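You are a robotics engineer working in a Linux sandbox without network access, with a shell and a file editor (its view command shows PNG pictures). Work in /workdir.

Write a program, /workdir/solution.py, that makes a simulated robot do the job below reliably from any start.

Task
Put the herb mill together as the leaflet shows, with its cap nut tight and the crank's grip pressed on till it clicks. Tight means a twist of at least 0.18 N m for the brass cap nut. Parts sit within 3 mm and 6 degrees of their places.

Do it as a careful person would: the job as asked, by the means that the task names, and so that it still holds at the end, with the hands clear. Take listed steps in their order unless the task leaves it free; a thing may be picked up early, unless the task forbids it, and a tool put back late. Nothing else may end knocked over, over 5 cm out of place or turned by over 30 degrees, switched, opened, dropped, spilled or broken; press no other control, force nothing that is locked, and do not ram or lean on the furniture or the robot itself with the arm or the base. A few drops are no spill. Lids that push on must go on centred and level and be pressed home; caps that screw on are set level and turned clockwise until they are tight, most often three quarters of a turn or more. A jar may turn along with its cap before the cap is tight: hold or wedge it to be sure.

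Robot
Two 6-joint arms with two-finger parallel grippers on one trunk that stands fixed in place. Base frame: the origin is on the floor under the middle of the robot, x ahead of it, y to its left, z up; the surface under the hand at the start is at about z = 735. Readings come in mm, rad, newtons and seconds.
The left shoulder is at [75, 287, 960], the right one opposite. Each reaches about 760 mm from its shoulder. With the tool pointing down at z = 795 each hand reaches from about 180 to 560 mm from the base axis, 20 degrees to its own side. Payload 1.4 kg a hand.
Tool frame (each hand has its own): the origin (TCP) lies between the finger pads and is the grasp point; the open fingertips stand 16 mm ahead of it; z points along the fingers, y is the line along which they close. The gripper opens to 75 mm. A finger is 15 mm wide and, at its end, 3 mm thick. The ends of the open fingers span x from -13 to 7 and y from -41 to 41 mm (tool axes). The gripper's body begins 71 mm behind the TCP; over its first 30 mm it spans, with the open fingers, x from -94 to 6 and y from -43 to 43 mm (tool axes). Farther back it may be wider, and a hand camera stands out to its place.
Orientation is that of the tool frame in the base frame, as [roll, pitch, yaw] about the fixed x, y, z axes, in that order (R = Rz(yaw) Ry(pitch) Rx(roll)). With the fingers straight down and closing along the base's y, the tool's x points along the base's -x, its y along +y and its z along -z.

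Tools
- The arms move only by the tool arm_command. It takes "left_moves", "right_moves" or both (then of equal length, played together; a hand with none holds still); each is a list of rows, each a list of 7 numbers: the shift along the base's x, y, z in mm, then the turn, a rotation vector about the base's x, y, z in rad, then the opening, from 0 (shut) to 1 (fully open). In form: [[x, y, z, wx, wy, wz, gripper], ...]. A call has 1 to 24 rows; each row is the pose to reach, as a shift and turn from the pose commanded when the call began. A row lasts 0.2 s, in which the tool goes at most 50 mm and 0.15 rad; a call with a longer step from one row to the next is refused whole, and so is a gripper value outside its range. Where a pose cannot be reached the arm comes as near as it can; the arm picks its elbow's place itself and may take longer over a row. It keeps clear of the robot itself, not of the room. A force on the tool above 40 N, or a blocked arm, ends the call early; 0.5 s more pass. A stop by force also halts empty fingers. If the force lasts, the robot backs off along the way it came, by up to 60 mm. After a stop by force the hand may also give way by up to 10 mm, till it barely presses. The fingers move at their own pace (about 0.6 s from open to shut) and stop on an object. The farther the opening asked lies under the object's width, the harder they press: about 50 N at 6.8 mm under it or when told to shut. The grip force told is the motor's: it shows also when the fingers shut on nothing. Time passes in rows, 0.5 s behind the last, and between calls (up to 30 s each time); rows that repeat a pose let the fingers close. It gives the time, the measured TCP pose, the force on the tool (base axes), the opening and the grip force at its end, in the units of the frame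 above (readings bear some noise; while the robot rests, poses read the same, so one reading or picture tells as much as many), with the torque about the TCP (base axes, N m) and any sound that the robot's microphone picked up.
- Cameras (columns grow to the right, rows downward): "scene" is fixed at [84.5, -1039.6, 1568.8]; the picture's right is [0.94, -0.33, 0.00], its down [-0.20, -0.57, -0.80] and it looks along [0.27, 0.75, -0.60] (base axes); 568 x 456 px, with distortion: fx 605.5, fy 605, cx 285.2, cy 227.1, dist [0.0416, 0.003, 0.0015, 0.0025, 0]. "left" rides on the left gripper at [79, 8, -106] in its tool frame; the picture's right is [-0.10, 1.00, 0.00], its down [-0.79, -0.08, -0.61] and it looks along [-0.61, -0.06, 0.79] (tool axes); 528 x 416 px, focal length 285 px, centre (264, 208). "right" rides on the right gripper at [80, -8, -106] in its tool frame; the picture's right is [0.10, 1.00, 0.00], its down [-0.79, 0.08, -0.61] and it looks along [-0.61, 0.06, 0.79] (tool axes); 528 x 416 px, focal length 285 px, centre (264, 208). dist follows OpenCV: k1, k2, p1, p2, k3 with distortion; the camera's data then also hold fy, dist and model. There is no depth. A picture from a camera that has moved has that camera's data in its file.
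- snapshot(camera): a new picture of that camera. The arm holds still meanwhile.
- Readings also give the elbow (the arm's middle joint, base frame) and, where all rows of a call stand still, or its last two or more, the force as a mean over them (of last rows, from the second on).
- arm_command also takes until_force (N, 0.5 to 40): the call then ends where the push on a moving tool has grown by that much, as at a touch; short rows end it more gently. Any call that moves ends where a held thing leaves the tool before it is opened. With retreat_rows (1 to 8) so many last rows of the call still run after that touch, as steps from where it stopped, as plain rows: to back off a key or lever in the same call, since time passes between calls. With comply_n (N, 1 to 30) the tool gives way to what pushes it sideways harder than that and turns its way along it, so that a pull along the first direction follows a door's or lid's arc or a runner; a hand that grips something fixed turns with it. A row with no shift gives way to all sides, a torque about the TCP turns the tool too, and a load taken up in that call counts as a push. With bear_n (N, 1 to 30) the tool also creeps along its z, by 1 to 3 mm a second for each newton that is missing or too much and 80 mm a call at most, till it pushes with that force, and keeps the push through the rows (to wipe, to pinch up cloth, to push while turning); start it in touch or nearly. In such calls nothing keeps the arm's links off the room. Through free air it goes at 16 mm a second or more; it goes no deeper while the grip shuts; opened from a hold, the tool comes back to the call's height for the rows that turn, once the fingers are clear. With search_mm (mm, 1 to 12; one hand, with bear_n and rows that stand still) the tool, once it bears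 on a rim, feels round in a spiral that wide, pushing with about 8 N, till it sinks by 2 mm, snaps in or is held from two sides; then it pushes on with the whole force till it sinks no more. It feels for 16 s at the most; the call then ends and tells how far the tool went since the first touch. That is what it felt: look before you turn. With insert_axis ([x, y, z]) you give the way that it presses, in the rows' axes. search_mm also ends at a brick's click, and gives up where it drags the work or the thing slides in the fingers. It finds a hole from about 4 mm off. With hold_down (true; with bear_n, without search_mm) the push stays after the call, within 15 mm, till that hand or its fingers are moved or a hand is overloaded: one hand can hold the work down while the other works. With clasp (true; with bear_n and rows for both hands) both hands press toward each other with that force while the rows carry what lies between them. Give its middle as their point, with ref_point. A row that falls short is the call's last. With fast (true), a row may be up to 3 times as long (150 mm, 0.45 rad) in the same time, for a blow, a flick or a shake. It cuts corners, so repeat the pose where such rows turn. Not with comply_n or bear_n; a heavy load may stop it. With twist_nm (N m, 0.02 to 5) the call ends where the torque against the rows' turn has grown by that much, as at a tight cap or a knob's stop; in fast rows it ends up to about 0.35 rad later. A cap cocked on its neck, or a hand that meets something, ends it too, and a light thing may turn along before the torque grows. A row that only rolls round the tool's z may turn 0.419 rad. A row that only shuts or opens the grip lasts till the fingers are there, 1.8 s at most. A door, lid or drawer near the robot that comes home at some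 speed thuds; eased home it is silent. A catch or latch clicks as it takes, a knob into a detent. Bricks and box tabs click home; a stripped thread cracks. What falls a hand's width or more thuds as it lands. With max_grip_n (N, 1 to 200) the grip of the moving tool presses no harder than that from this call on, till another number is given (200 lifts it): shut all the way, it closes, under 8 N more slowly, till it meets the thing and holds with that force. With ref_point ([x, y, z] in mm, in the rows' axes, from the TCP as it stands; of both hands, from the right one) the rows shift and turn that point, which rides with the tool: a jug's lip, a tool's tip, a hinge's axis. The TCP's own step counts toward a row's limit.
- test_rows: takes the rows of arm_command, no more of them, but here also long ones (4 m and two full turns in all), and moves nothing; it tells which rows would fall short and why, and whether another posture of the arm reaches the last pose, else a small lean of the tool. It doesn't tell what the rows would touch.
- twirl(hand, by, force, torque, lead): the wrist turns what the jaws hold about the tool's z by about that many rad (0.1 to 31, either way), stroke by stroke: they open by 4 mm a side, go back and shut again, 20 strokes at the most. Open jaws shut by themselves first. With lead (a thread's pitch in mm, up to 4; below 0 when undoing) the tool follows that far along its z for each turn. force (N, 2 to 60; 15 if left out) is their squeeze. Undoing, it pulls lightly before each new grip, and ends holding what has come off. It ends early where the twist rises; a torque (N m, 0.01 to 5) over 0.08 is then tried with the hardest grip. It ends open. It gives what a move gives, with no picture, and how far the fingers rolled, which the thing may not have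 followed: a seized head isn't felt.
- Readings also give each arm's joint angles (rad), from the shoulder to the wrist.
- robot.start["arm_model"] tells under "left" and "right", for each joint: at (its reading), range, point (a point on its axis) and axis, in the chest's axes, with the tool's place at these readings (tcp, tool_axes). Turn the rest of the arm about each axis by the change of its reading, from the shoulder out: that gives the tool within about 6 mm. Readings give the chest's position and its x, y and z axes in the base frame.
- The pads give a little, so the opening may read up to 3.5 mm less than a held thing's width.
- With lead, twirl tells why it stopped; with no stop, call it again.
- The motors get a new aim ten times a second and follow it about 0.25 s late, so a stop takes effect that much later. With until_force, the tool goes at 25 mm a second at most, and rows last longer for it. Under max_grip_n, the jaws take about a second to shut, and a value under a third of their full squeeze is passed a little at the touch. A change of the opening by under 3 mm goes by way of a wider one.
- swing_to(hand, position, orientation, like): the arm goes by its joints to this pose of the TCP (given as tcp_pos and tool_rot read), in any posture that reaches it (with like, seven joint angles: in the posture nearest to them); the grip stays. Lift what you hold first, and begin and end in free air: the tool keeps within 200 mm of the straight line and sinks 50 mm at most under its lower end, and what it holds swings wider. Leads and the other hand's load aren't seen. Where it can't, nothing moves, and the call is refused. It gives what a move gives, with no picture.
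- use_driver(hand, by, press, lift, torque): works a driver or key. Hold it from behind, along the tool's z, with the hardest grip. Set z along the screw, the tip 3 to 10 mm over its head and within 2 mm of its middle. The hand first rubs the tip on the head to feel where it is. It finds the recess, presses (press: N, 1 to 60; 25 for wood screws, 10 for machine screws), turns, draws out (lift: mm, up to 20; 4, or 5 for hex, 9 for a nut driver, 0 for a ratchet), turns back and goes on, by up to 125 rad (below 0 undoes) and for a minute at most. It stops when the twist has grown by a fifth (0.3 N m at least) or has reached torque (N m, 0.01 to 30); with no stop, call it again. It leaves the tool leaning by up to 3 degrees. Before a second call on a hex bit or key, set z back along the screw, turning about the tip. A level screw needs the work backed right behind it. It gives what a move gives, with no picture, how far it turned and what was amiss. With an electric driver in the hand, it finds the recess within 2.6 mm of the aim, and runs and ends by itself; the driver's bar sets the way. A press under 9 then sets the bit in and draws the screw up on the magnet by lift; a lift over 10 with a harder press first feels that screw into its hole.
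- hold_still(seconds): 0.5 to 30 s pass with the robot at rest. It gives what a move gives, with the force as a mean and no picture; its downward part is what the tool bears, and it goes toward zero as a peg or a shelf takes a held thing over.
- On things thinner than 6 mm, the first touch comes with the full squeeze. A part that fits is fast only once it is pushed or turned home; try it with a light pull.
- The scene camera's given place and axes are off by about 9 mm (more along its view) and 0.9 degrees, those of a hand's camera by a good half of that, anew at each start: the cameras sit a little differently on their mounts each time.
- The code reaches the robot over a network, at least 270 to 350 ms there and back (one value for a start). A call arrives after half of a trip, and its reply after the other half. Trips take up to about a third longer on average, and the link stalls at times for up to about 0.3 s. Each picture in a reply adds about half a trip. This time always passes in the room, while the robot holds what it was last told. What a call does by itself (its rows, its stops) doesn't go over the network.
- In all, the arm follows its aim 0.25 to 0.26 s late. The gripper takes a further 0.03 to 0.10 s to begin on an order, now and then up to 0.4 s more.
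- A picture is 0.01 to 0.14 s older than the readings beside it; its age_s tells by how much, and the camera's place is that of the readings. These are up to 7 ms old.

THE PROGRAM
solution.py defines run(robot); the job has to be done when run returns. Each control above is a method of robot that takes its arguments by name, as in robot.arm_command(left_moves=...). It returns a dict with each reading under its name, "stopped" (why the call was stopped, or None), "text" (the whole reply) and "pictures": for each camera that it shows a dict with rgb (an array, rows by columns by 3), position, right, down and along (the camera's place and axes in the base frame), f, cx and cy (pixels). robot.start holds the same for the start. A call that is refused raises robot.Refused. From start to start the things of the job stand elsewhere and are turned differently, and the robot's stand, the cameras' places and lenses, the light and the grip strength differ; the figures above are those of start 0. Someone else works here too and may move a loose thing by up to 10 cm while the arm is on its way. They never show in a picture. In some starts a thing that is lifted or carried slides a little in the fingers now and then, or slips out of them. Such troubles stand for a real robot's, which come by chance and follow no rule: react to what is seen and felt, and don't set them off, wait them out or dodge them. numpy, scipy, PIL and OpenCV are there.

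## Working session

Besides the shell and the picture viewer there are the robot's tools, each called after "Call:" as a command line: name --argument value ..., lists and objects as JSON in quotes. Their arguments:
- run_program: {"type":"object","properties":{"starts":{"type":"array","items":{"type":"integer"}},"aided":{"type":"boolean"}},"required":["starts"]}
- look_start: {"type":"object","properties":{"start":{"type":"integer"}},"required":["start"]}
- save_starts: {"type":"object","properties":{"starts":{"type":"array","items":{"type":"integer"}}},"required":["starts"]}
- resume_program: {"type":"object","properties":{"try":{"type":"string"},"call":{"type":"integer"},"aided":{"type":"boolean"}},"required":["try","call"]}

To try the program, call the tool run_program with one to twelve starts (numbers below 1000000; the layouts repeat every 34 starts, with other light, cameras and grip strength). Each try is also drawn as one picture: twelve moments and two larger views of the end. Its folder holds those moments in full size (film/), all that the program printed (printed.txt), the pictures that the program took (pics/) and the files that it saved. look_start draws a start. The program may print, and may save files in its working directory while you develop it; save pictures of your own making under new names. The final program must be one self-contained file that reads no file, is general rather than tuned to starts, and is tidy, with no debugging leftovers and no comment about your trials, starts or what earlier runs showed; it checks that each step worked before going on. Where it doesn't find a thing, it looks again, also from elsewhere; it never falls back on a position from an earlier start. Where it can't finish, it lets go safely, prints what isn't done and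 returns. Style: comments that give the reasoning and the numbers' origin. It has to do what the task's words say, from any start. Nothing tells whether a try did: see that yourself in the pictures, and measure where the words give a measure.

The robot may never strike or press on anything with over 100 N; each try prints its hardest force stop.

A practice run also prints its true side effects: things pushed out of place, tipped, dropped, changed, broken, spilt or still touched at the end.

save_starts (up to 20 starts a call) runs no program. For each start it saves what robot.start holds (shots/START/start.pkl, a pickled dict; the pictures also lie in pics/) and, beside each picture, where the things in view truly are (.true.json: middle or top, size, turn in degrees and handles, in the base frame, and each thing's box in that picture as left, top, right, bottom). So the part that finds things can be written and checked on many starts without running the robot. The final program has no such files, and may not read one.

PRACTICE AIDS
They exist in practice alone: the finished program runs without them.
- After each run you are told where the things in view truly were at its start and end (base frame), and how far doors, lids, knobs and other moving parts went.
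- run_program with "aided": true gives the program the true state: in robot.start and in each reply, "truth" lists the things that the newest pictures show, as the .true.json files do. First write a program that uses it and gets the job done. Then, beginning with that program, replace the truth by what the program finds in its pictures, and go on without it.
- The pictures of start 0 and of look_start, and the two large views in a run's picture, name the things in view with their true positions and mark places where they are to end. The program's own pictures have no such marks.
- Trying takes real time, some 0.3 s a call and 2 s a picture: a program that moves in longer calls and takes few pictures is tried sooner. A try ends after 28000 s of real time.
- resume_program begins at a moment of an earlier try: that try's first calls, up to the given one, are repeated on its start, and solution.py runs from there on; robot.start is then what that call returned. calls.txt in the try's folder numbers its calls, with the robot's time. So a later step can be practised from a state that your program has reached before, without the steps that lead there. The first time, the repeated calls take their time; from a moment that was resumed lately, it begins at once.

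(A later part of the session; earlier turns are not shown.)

Call:
run_program --starts '[190,194,137,164]'

```text
start 190: the program ran to its end; ended at 2656 s after 1139 calls; force stops 0; side effects: none; picture: runs/052_start190/film.png
truly, at the start (base frame, mm): mill body middle [632.0, -22.0, 783.0], turned -67.0 degrees; brass screen middle [661.0, 143.0, 742.0], turned -85.0 degrees; ring burr middle [412.0, 162.0, 759.0], turned 85.0 degrees; cone burr middle [480.0, 204.0, 799.0], turned 59.0 degrees; red hopper middle [601.0, 337.0, 769.0], turned -30.0 degrees; hopper lid middle [695.0, -312.0, 748.0], turned -21.0 degrees; white spacer middle [351.0, 26.0, 751.0], turned 124.0 degrees; crank middle [358.0, -161.0, 757.0], turned -159.0 degrees; catch box middle [397.0, -63.0, 763.0], turned 3.0 degrees; brass cap nut middle [502.0, 23.0, 754.0], turned 105.0 degrees; crank grip middle [327.0, -298.0, 762.0], turned -165.0 degrees; mill work board middle [456.0, 6.0, 745.0], turned -90.0 degrees
truly, at the end (base frame, mm): mill body middle [423.0, 142.0, 786.0], turned -144.0 degrees; red hopper middle [424.0, 141.0, 848.0], turned -80.0 degrees; hopper lid middle [423.0, 141.0, 879.0], turned 15.0 degrees; white spacer middle [422.0, 141.0, 899.0], turned -122.0 degrees; crank middle [396.0, 120.0, 919.0], turned -143.0 degrees; catch box middle [408.0, 162.0, 773.0], turned -142.0 degrees; brass cap nut middle [422.0, 140.0, 925.0], turned 142.0 degrees; crank grip middle [368.0, 99.0, 931.0], turned -32.0 degrees
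truly, parts that move: door lever turns from 0 (shut) to 40 (open) degrees: -0 at the start, -0 to -0 on the way, -0 at the end
Mishap: no hand can take the mill body where it lies.
Mishap: a pose is out of reach.
The cap nut is down, and has stood a twist of 0.74 N m.
The grip has clicked as it was put on.
Mishap: the catch box does not sit in its place.
The herb mill is put together.

start 194: the program ran to its end; ended at 2341 s after 1022 calls; force stops 0; side effects: none; picture: runs/052_start194/film.png
truly, at the start (base frame, mm): mill body middle [592.0, 34.0, 782.0], turned 177.0 degrees; brass screen middle [304.0, 27.0, 751.0], turned -144.0 degrees; ring burr middle [273.0, 281.0, 759.0], turned -86.0 degrees; cone burr middle [455.0, 350.0, 799.0], turned 129.0 degrees; red hopper middle [572.0, 290.0, 767.0], turned -109.0 degrees; hopper lid middle [592.0, -169.0, 753.0], turned -28.0 degrees; white spacer middle [240.0, 201.0, 742.0], turned -51.0 degrees; crank middle [245.0, -81.0, 748.0], turned -85.0 degrees; catch box middle [307.0, -291.0, 763.0], turned -167.0 degrees; brass cap nut middle [391.0, -187.0, 754.0], turned 34.0 degrees; crank grip middle [436.0, -313.0, 762.0], turned 46.0 degrees; mill work board middle [411.0, 66.0, 745.0], turned -90.0 degrees
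truly, at the end (base frame, mm): mill body middle [404.0, 163.0, 786.0], turned -133.0 degrees; red hopper middle [404.0, 162.0, 848.0], turned -156.0 degrees; hopper lid middle [403.0, 162.0, 879.0], turned 14.0 degrees; white spacer middle [403.0, 162.0, 899.0], turned -124.0 degrees; crank middle [379.0, 137.0, 919.0], turned -133.0 degrees; catch box middle [387.0, 178.0, 773.0], turned -132.0 degrees; brass cap nut middle [402.0, 161.0, 925.0], turned 62.0 degrees; crank grip middle [355.0, 111.0, 931.0], turned -94.0 degrees; mill work board middle [411.0, 66.0, 745.0], turned -90.0 degrees
Mishap: the mill body slipped out of the fingers.
Mishap: the crank slipped out of the fingers.
The cap nut is down, and has stood a twist of 0.34 N m.
Mishap: something holds up the right hand.
The grip has clicked as it was put on.
The herb mill is put together.

start 137: the program ran to its end; ended at 2121 s after 911 calls; force stops 0; side effects: none; picture: runs/052_start137/film.png
truly, at the start (base frame, mm): mill body middle [417.0, -62.0, 786.0], turned -90.0 degrees; brass screen middle [368.0, 291.0, 751.0], turned 164.0 degrees; ring burr middle [507.0, 258.0, 759.0], turned -79.0 degrees; cone burr middle [255.0, 193.0, 799.0], turned 154.0 degrees; red hopper middle [525.0, 115.0, 766.0], turned 107.0 degrees; hopper lid middle [504.0, -218.0, 756.0], turned 119.0 degrees; white spacer middle [220.0, 109.0, 751.0], turned 142.0 degrees; crank middle [248.0, -399.0, 757.0], turned 11.0 degrees; catch box middle [465.0, -360.0, 763.0], turned -68.0 degrees; brass cap nut middle [554.0, -44.0, 745.0], turned -3.0 degrees; crank grip middle [220.0, -132.0, 762.0], turned -159.0 degrees; mill work board middle [357.0, -62.0, 745.0], turned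 -90.0 degrees
truly, at the end (base frame, mm): mill body middle [390.0, 107.0, 786.0], turned -135.0 degrees; ring burr middle [391.0, 106.0, 820.0], turned -136.0 degrees; red hopper middle [390.0, 106.0, 848.0], turned 110.0 degrees; hopper lid middle [390.0, 105.0, 879.0], turned 145.0 degrees; white spacer middle [389.0, 105.0, 899.0], turned -43.0 degrees; crank middle [365.0, 81.0, 919.0], turned -134.0 degrees; catch box middle [376.0, 122.0, 773.0], turned -135.0 degrees; brass cap nut middle [388.0, 105.0, 925.0], turned -73.0 degrees; crank grip middle [340.0, 56.0, 931.0], turned 85.0 degrees; door lever middle [-61.0, 572.0, 1021.0], turned to -0.0 degrees (shut 0.0, open 40.0); mill work board middle [357.0, -61.0, 745.0], turned -90.0 degrees
truly, parts that move: door lever turns from 0 (shut) to 40 (open) degrees: -0 at the start, -0 to -0 on the way, -0 at the end
The cap nut is down, and has stood a twist of 0.41 N m.
The grip has clicked as it was put on.
The herb mill is put together.

start 164: the program ran to its end; ended at 2390 s after 1029 calls; force stops 0; side effects: none; picture: runs/052_start164/film.png
truly, at the start (base frame, mm): mill body middle [454.0, 28.0, 786.0], turned -144.0 degrees; brass screen middle [243.0, 236.0, 751.0], turned 48.0 degrees; ring burr middle [368.0, 392.0, 759.0], turned 79.0 degrees; cone burr middle [592.0, 248.0, 745.0], turned 94.0 degrees; red hopper middle [421.0, 196.0, 769.0], turned -90.0 degrees; hopper lid middle [281.0, 88.0, 756.0], turned 73.0 degrees; white spacer middle [398.0, 271.0, 751.0], turned -95.0 degrees; crank middle [230.0, -292.0, 757.0], turned -21.0 degrees; catch box middle [259.0, -94.0, 763.0], turned 96.0 degrees; brass cap nut middle [447.0, -345.0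, 754.0], turned 131.0 degrees; crank grip middle [523.0, -160.0, 753.0], turned -172.0 degrees; mill work board middle [361.0, 16.0, 745.0], turned -90.0 degrees
truly, at the end (base frame, mm): mill body middle [418.0, 150.0, 786.0], turned -154.0 degrees; red hopper middle [417.0, 150.0, 848.0], turned -136.0 degrees; hopper lid middle [416.0, 150.0, 879.0], turned 133.0 degrees; white spacer middle [416.0, 150.0, 899.0], turned 103.0 degrees; crank middle [386.0, 135.0, 919.0], turned -153.0 degrees; catch box middle [407.0, 169.0, 773.0], turned -154.0 degrees; brass cap nut middle [415.0, 150.0, 925.0], turned -39.0 degrees; crank grip middle [354.0, 119.0, 931.0], turned -128.0 degrees; mill work board middle [361.0, 16.0, 745.0], turned -90.0 degrees
Mishap: the red hopper is not where it was.
The cap nut is down, and has stood a twist of 0.85 N m.
The grip has clicked as it was put on.
Mishap: the catch box is not all the way in.
The herb mill is put together.
```

```bash
cd /workdir; cmp solution.py final_052.py && echo same; grep -n "open(\|pickle\|truth\|imwrite\|\.save(" solution.py | head; cat runs/052_start19[04]/printed.txt
```

```text
same
Mishap: no hand can take the mill body where it lies.
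Mishap: a pose is out of reach.
The cap nut is down, and has stood a twist of 0.74 N m.
The grip has clicked as it was put on.
Mishap: the catch box does not sit in its place.
The herb mill is put together.
Mishap: the mill body slipped out of the fingers.
Mishap: the crank slipped out of the fingers.
The cap nut is down, and has stood a twist of 0.34 N m.
Mishap: something holds up the right hand.
The grip has clicked as it was put on.
The herb mill is put together.
```

View /workdir/runs/052_start190/film.png

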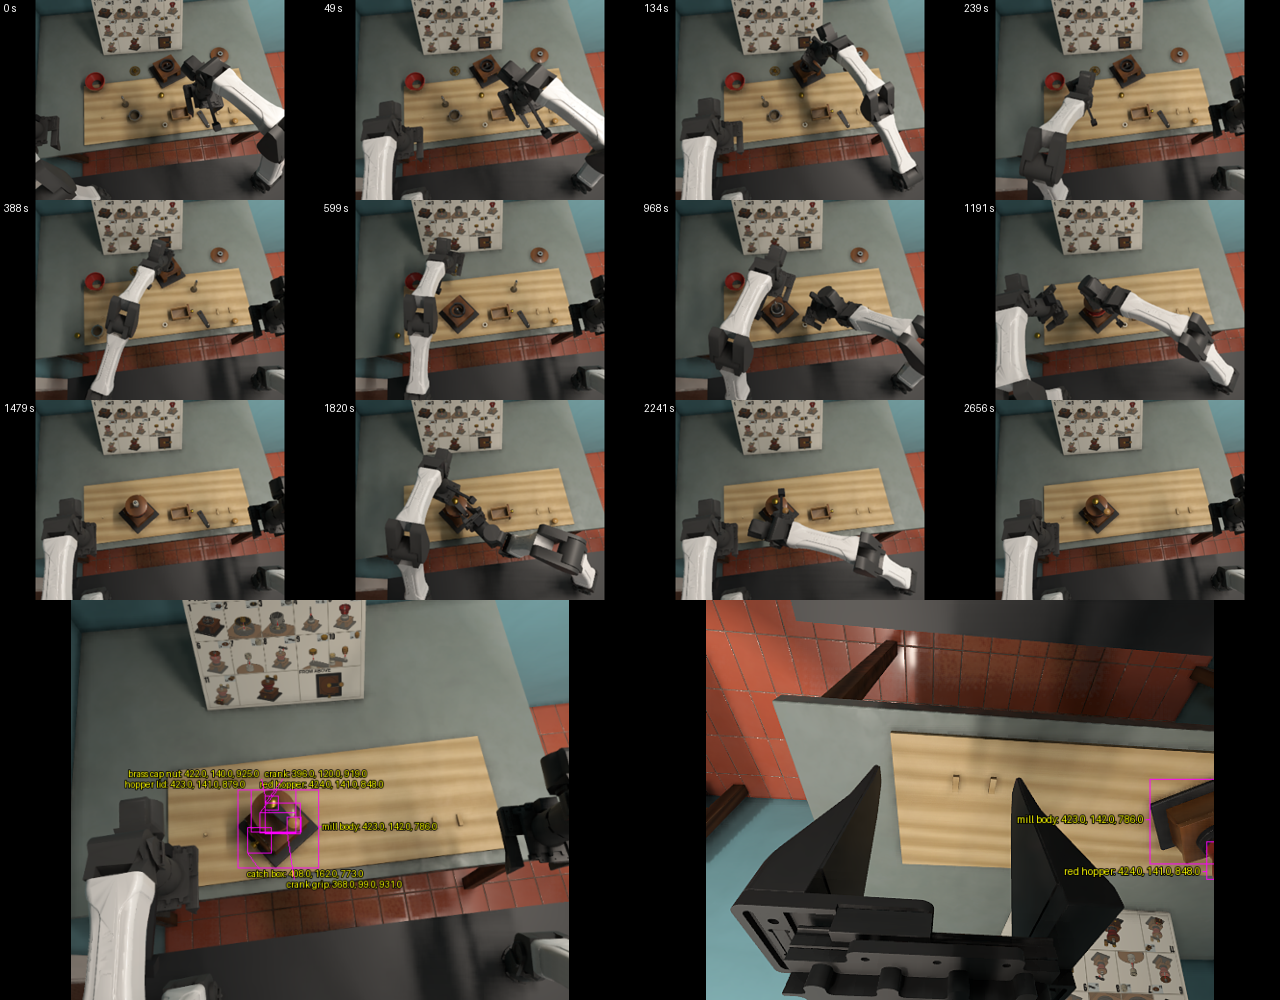

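View /workdir/runs/052_start194/film.png

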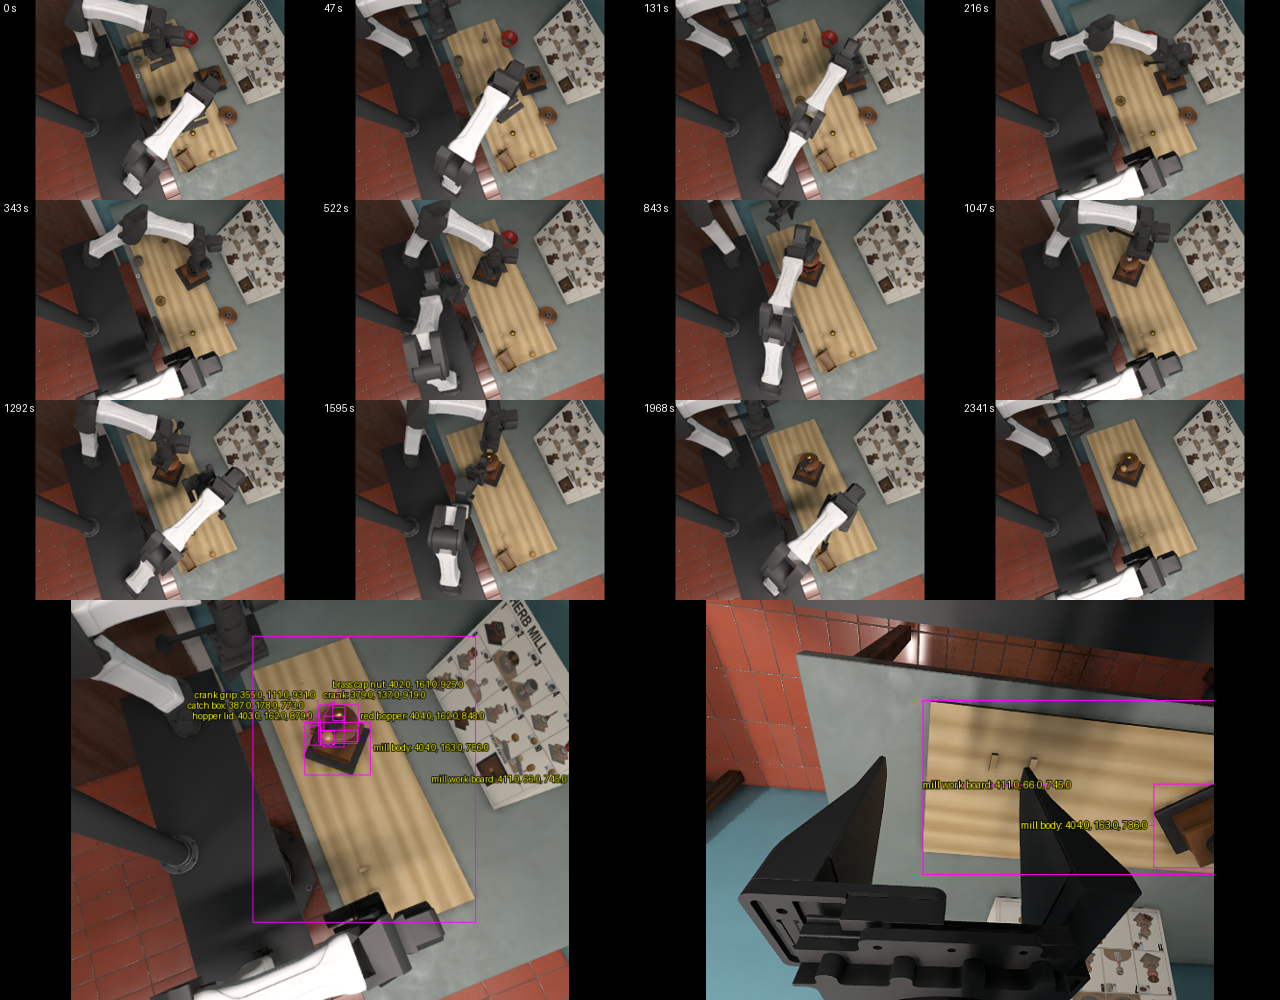

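View /workdir/runs/052_start137/film.png

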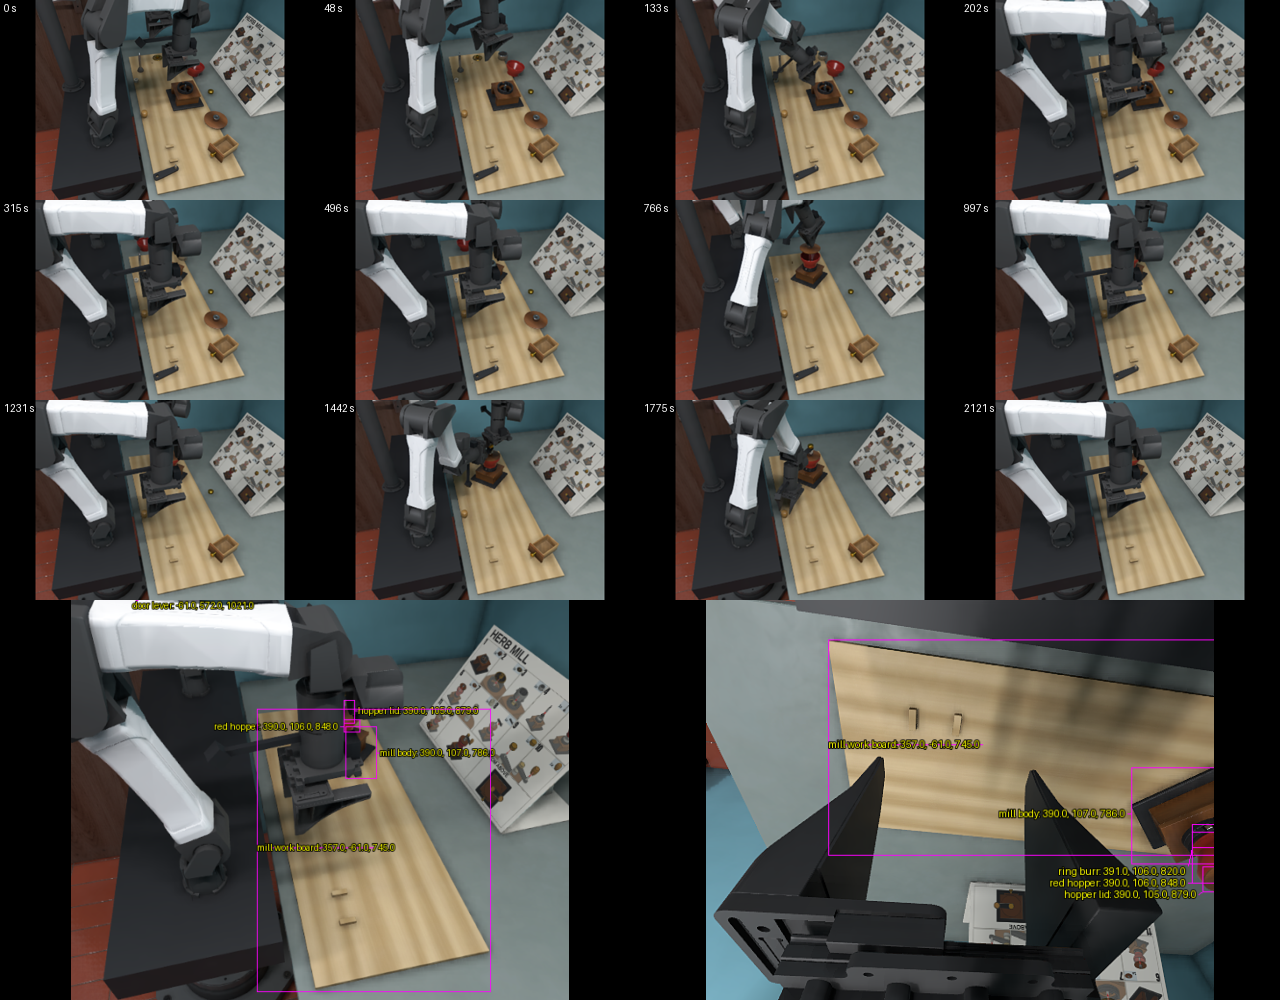

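View /workdir/runs/052_start164/film.png

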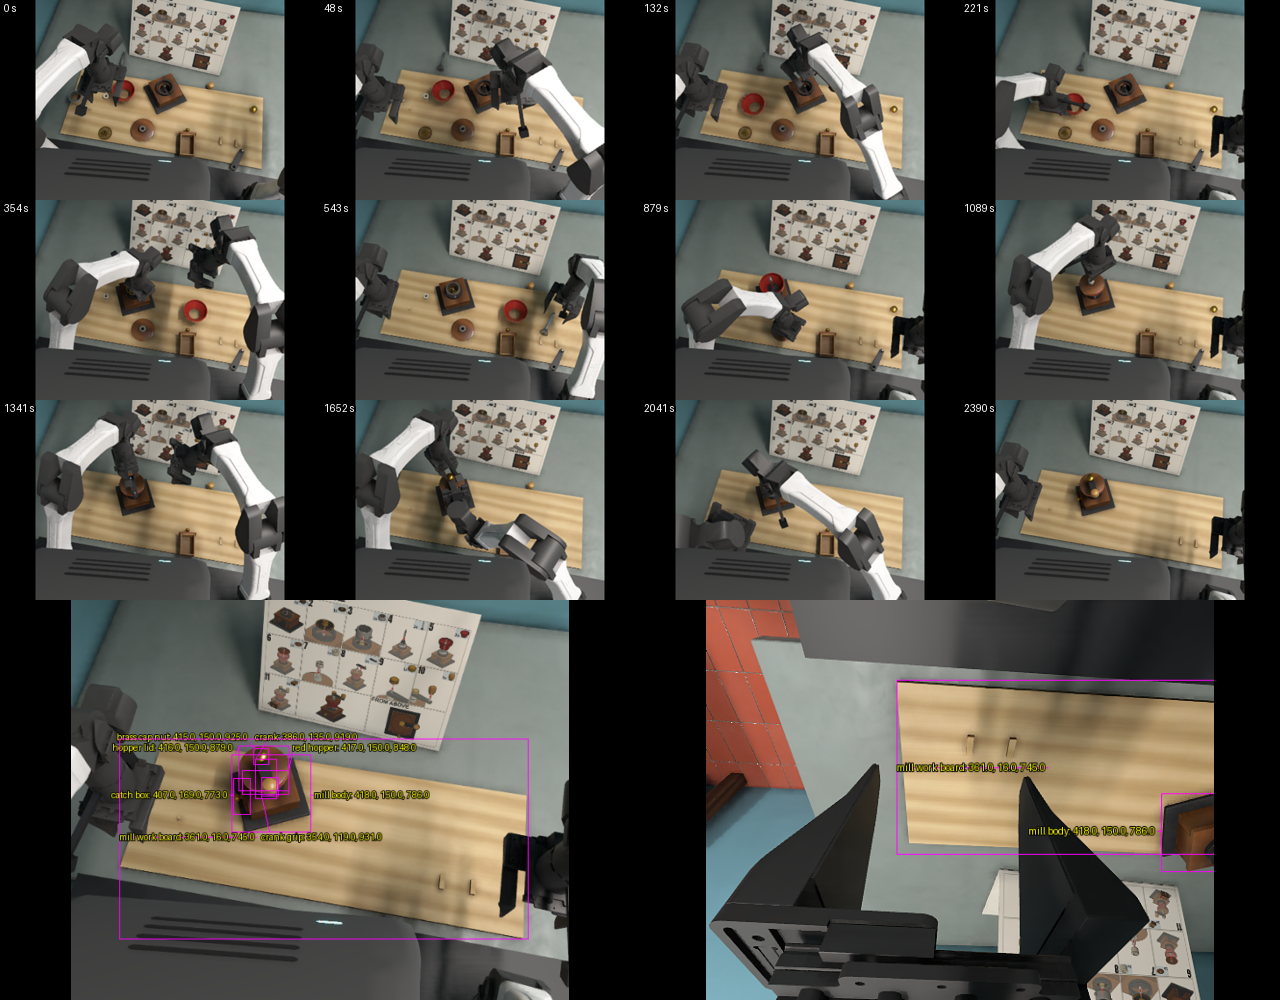

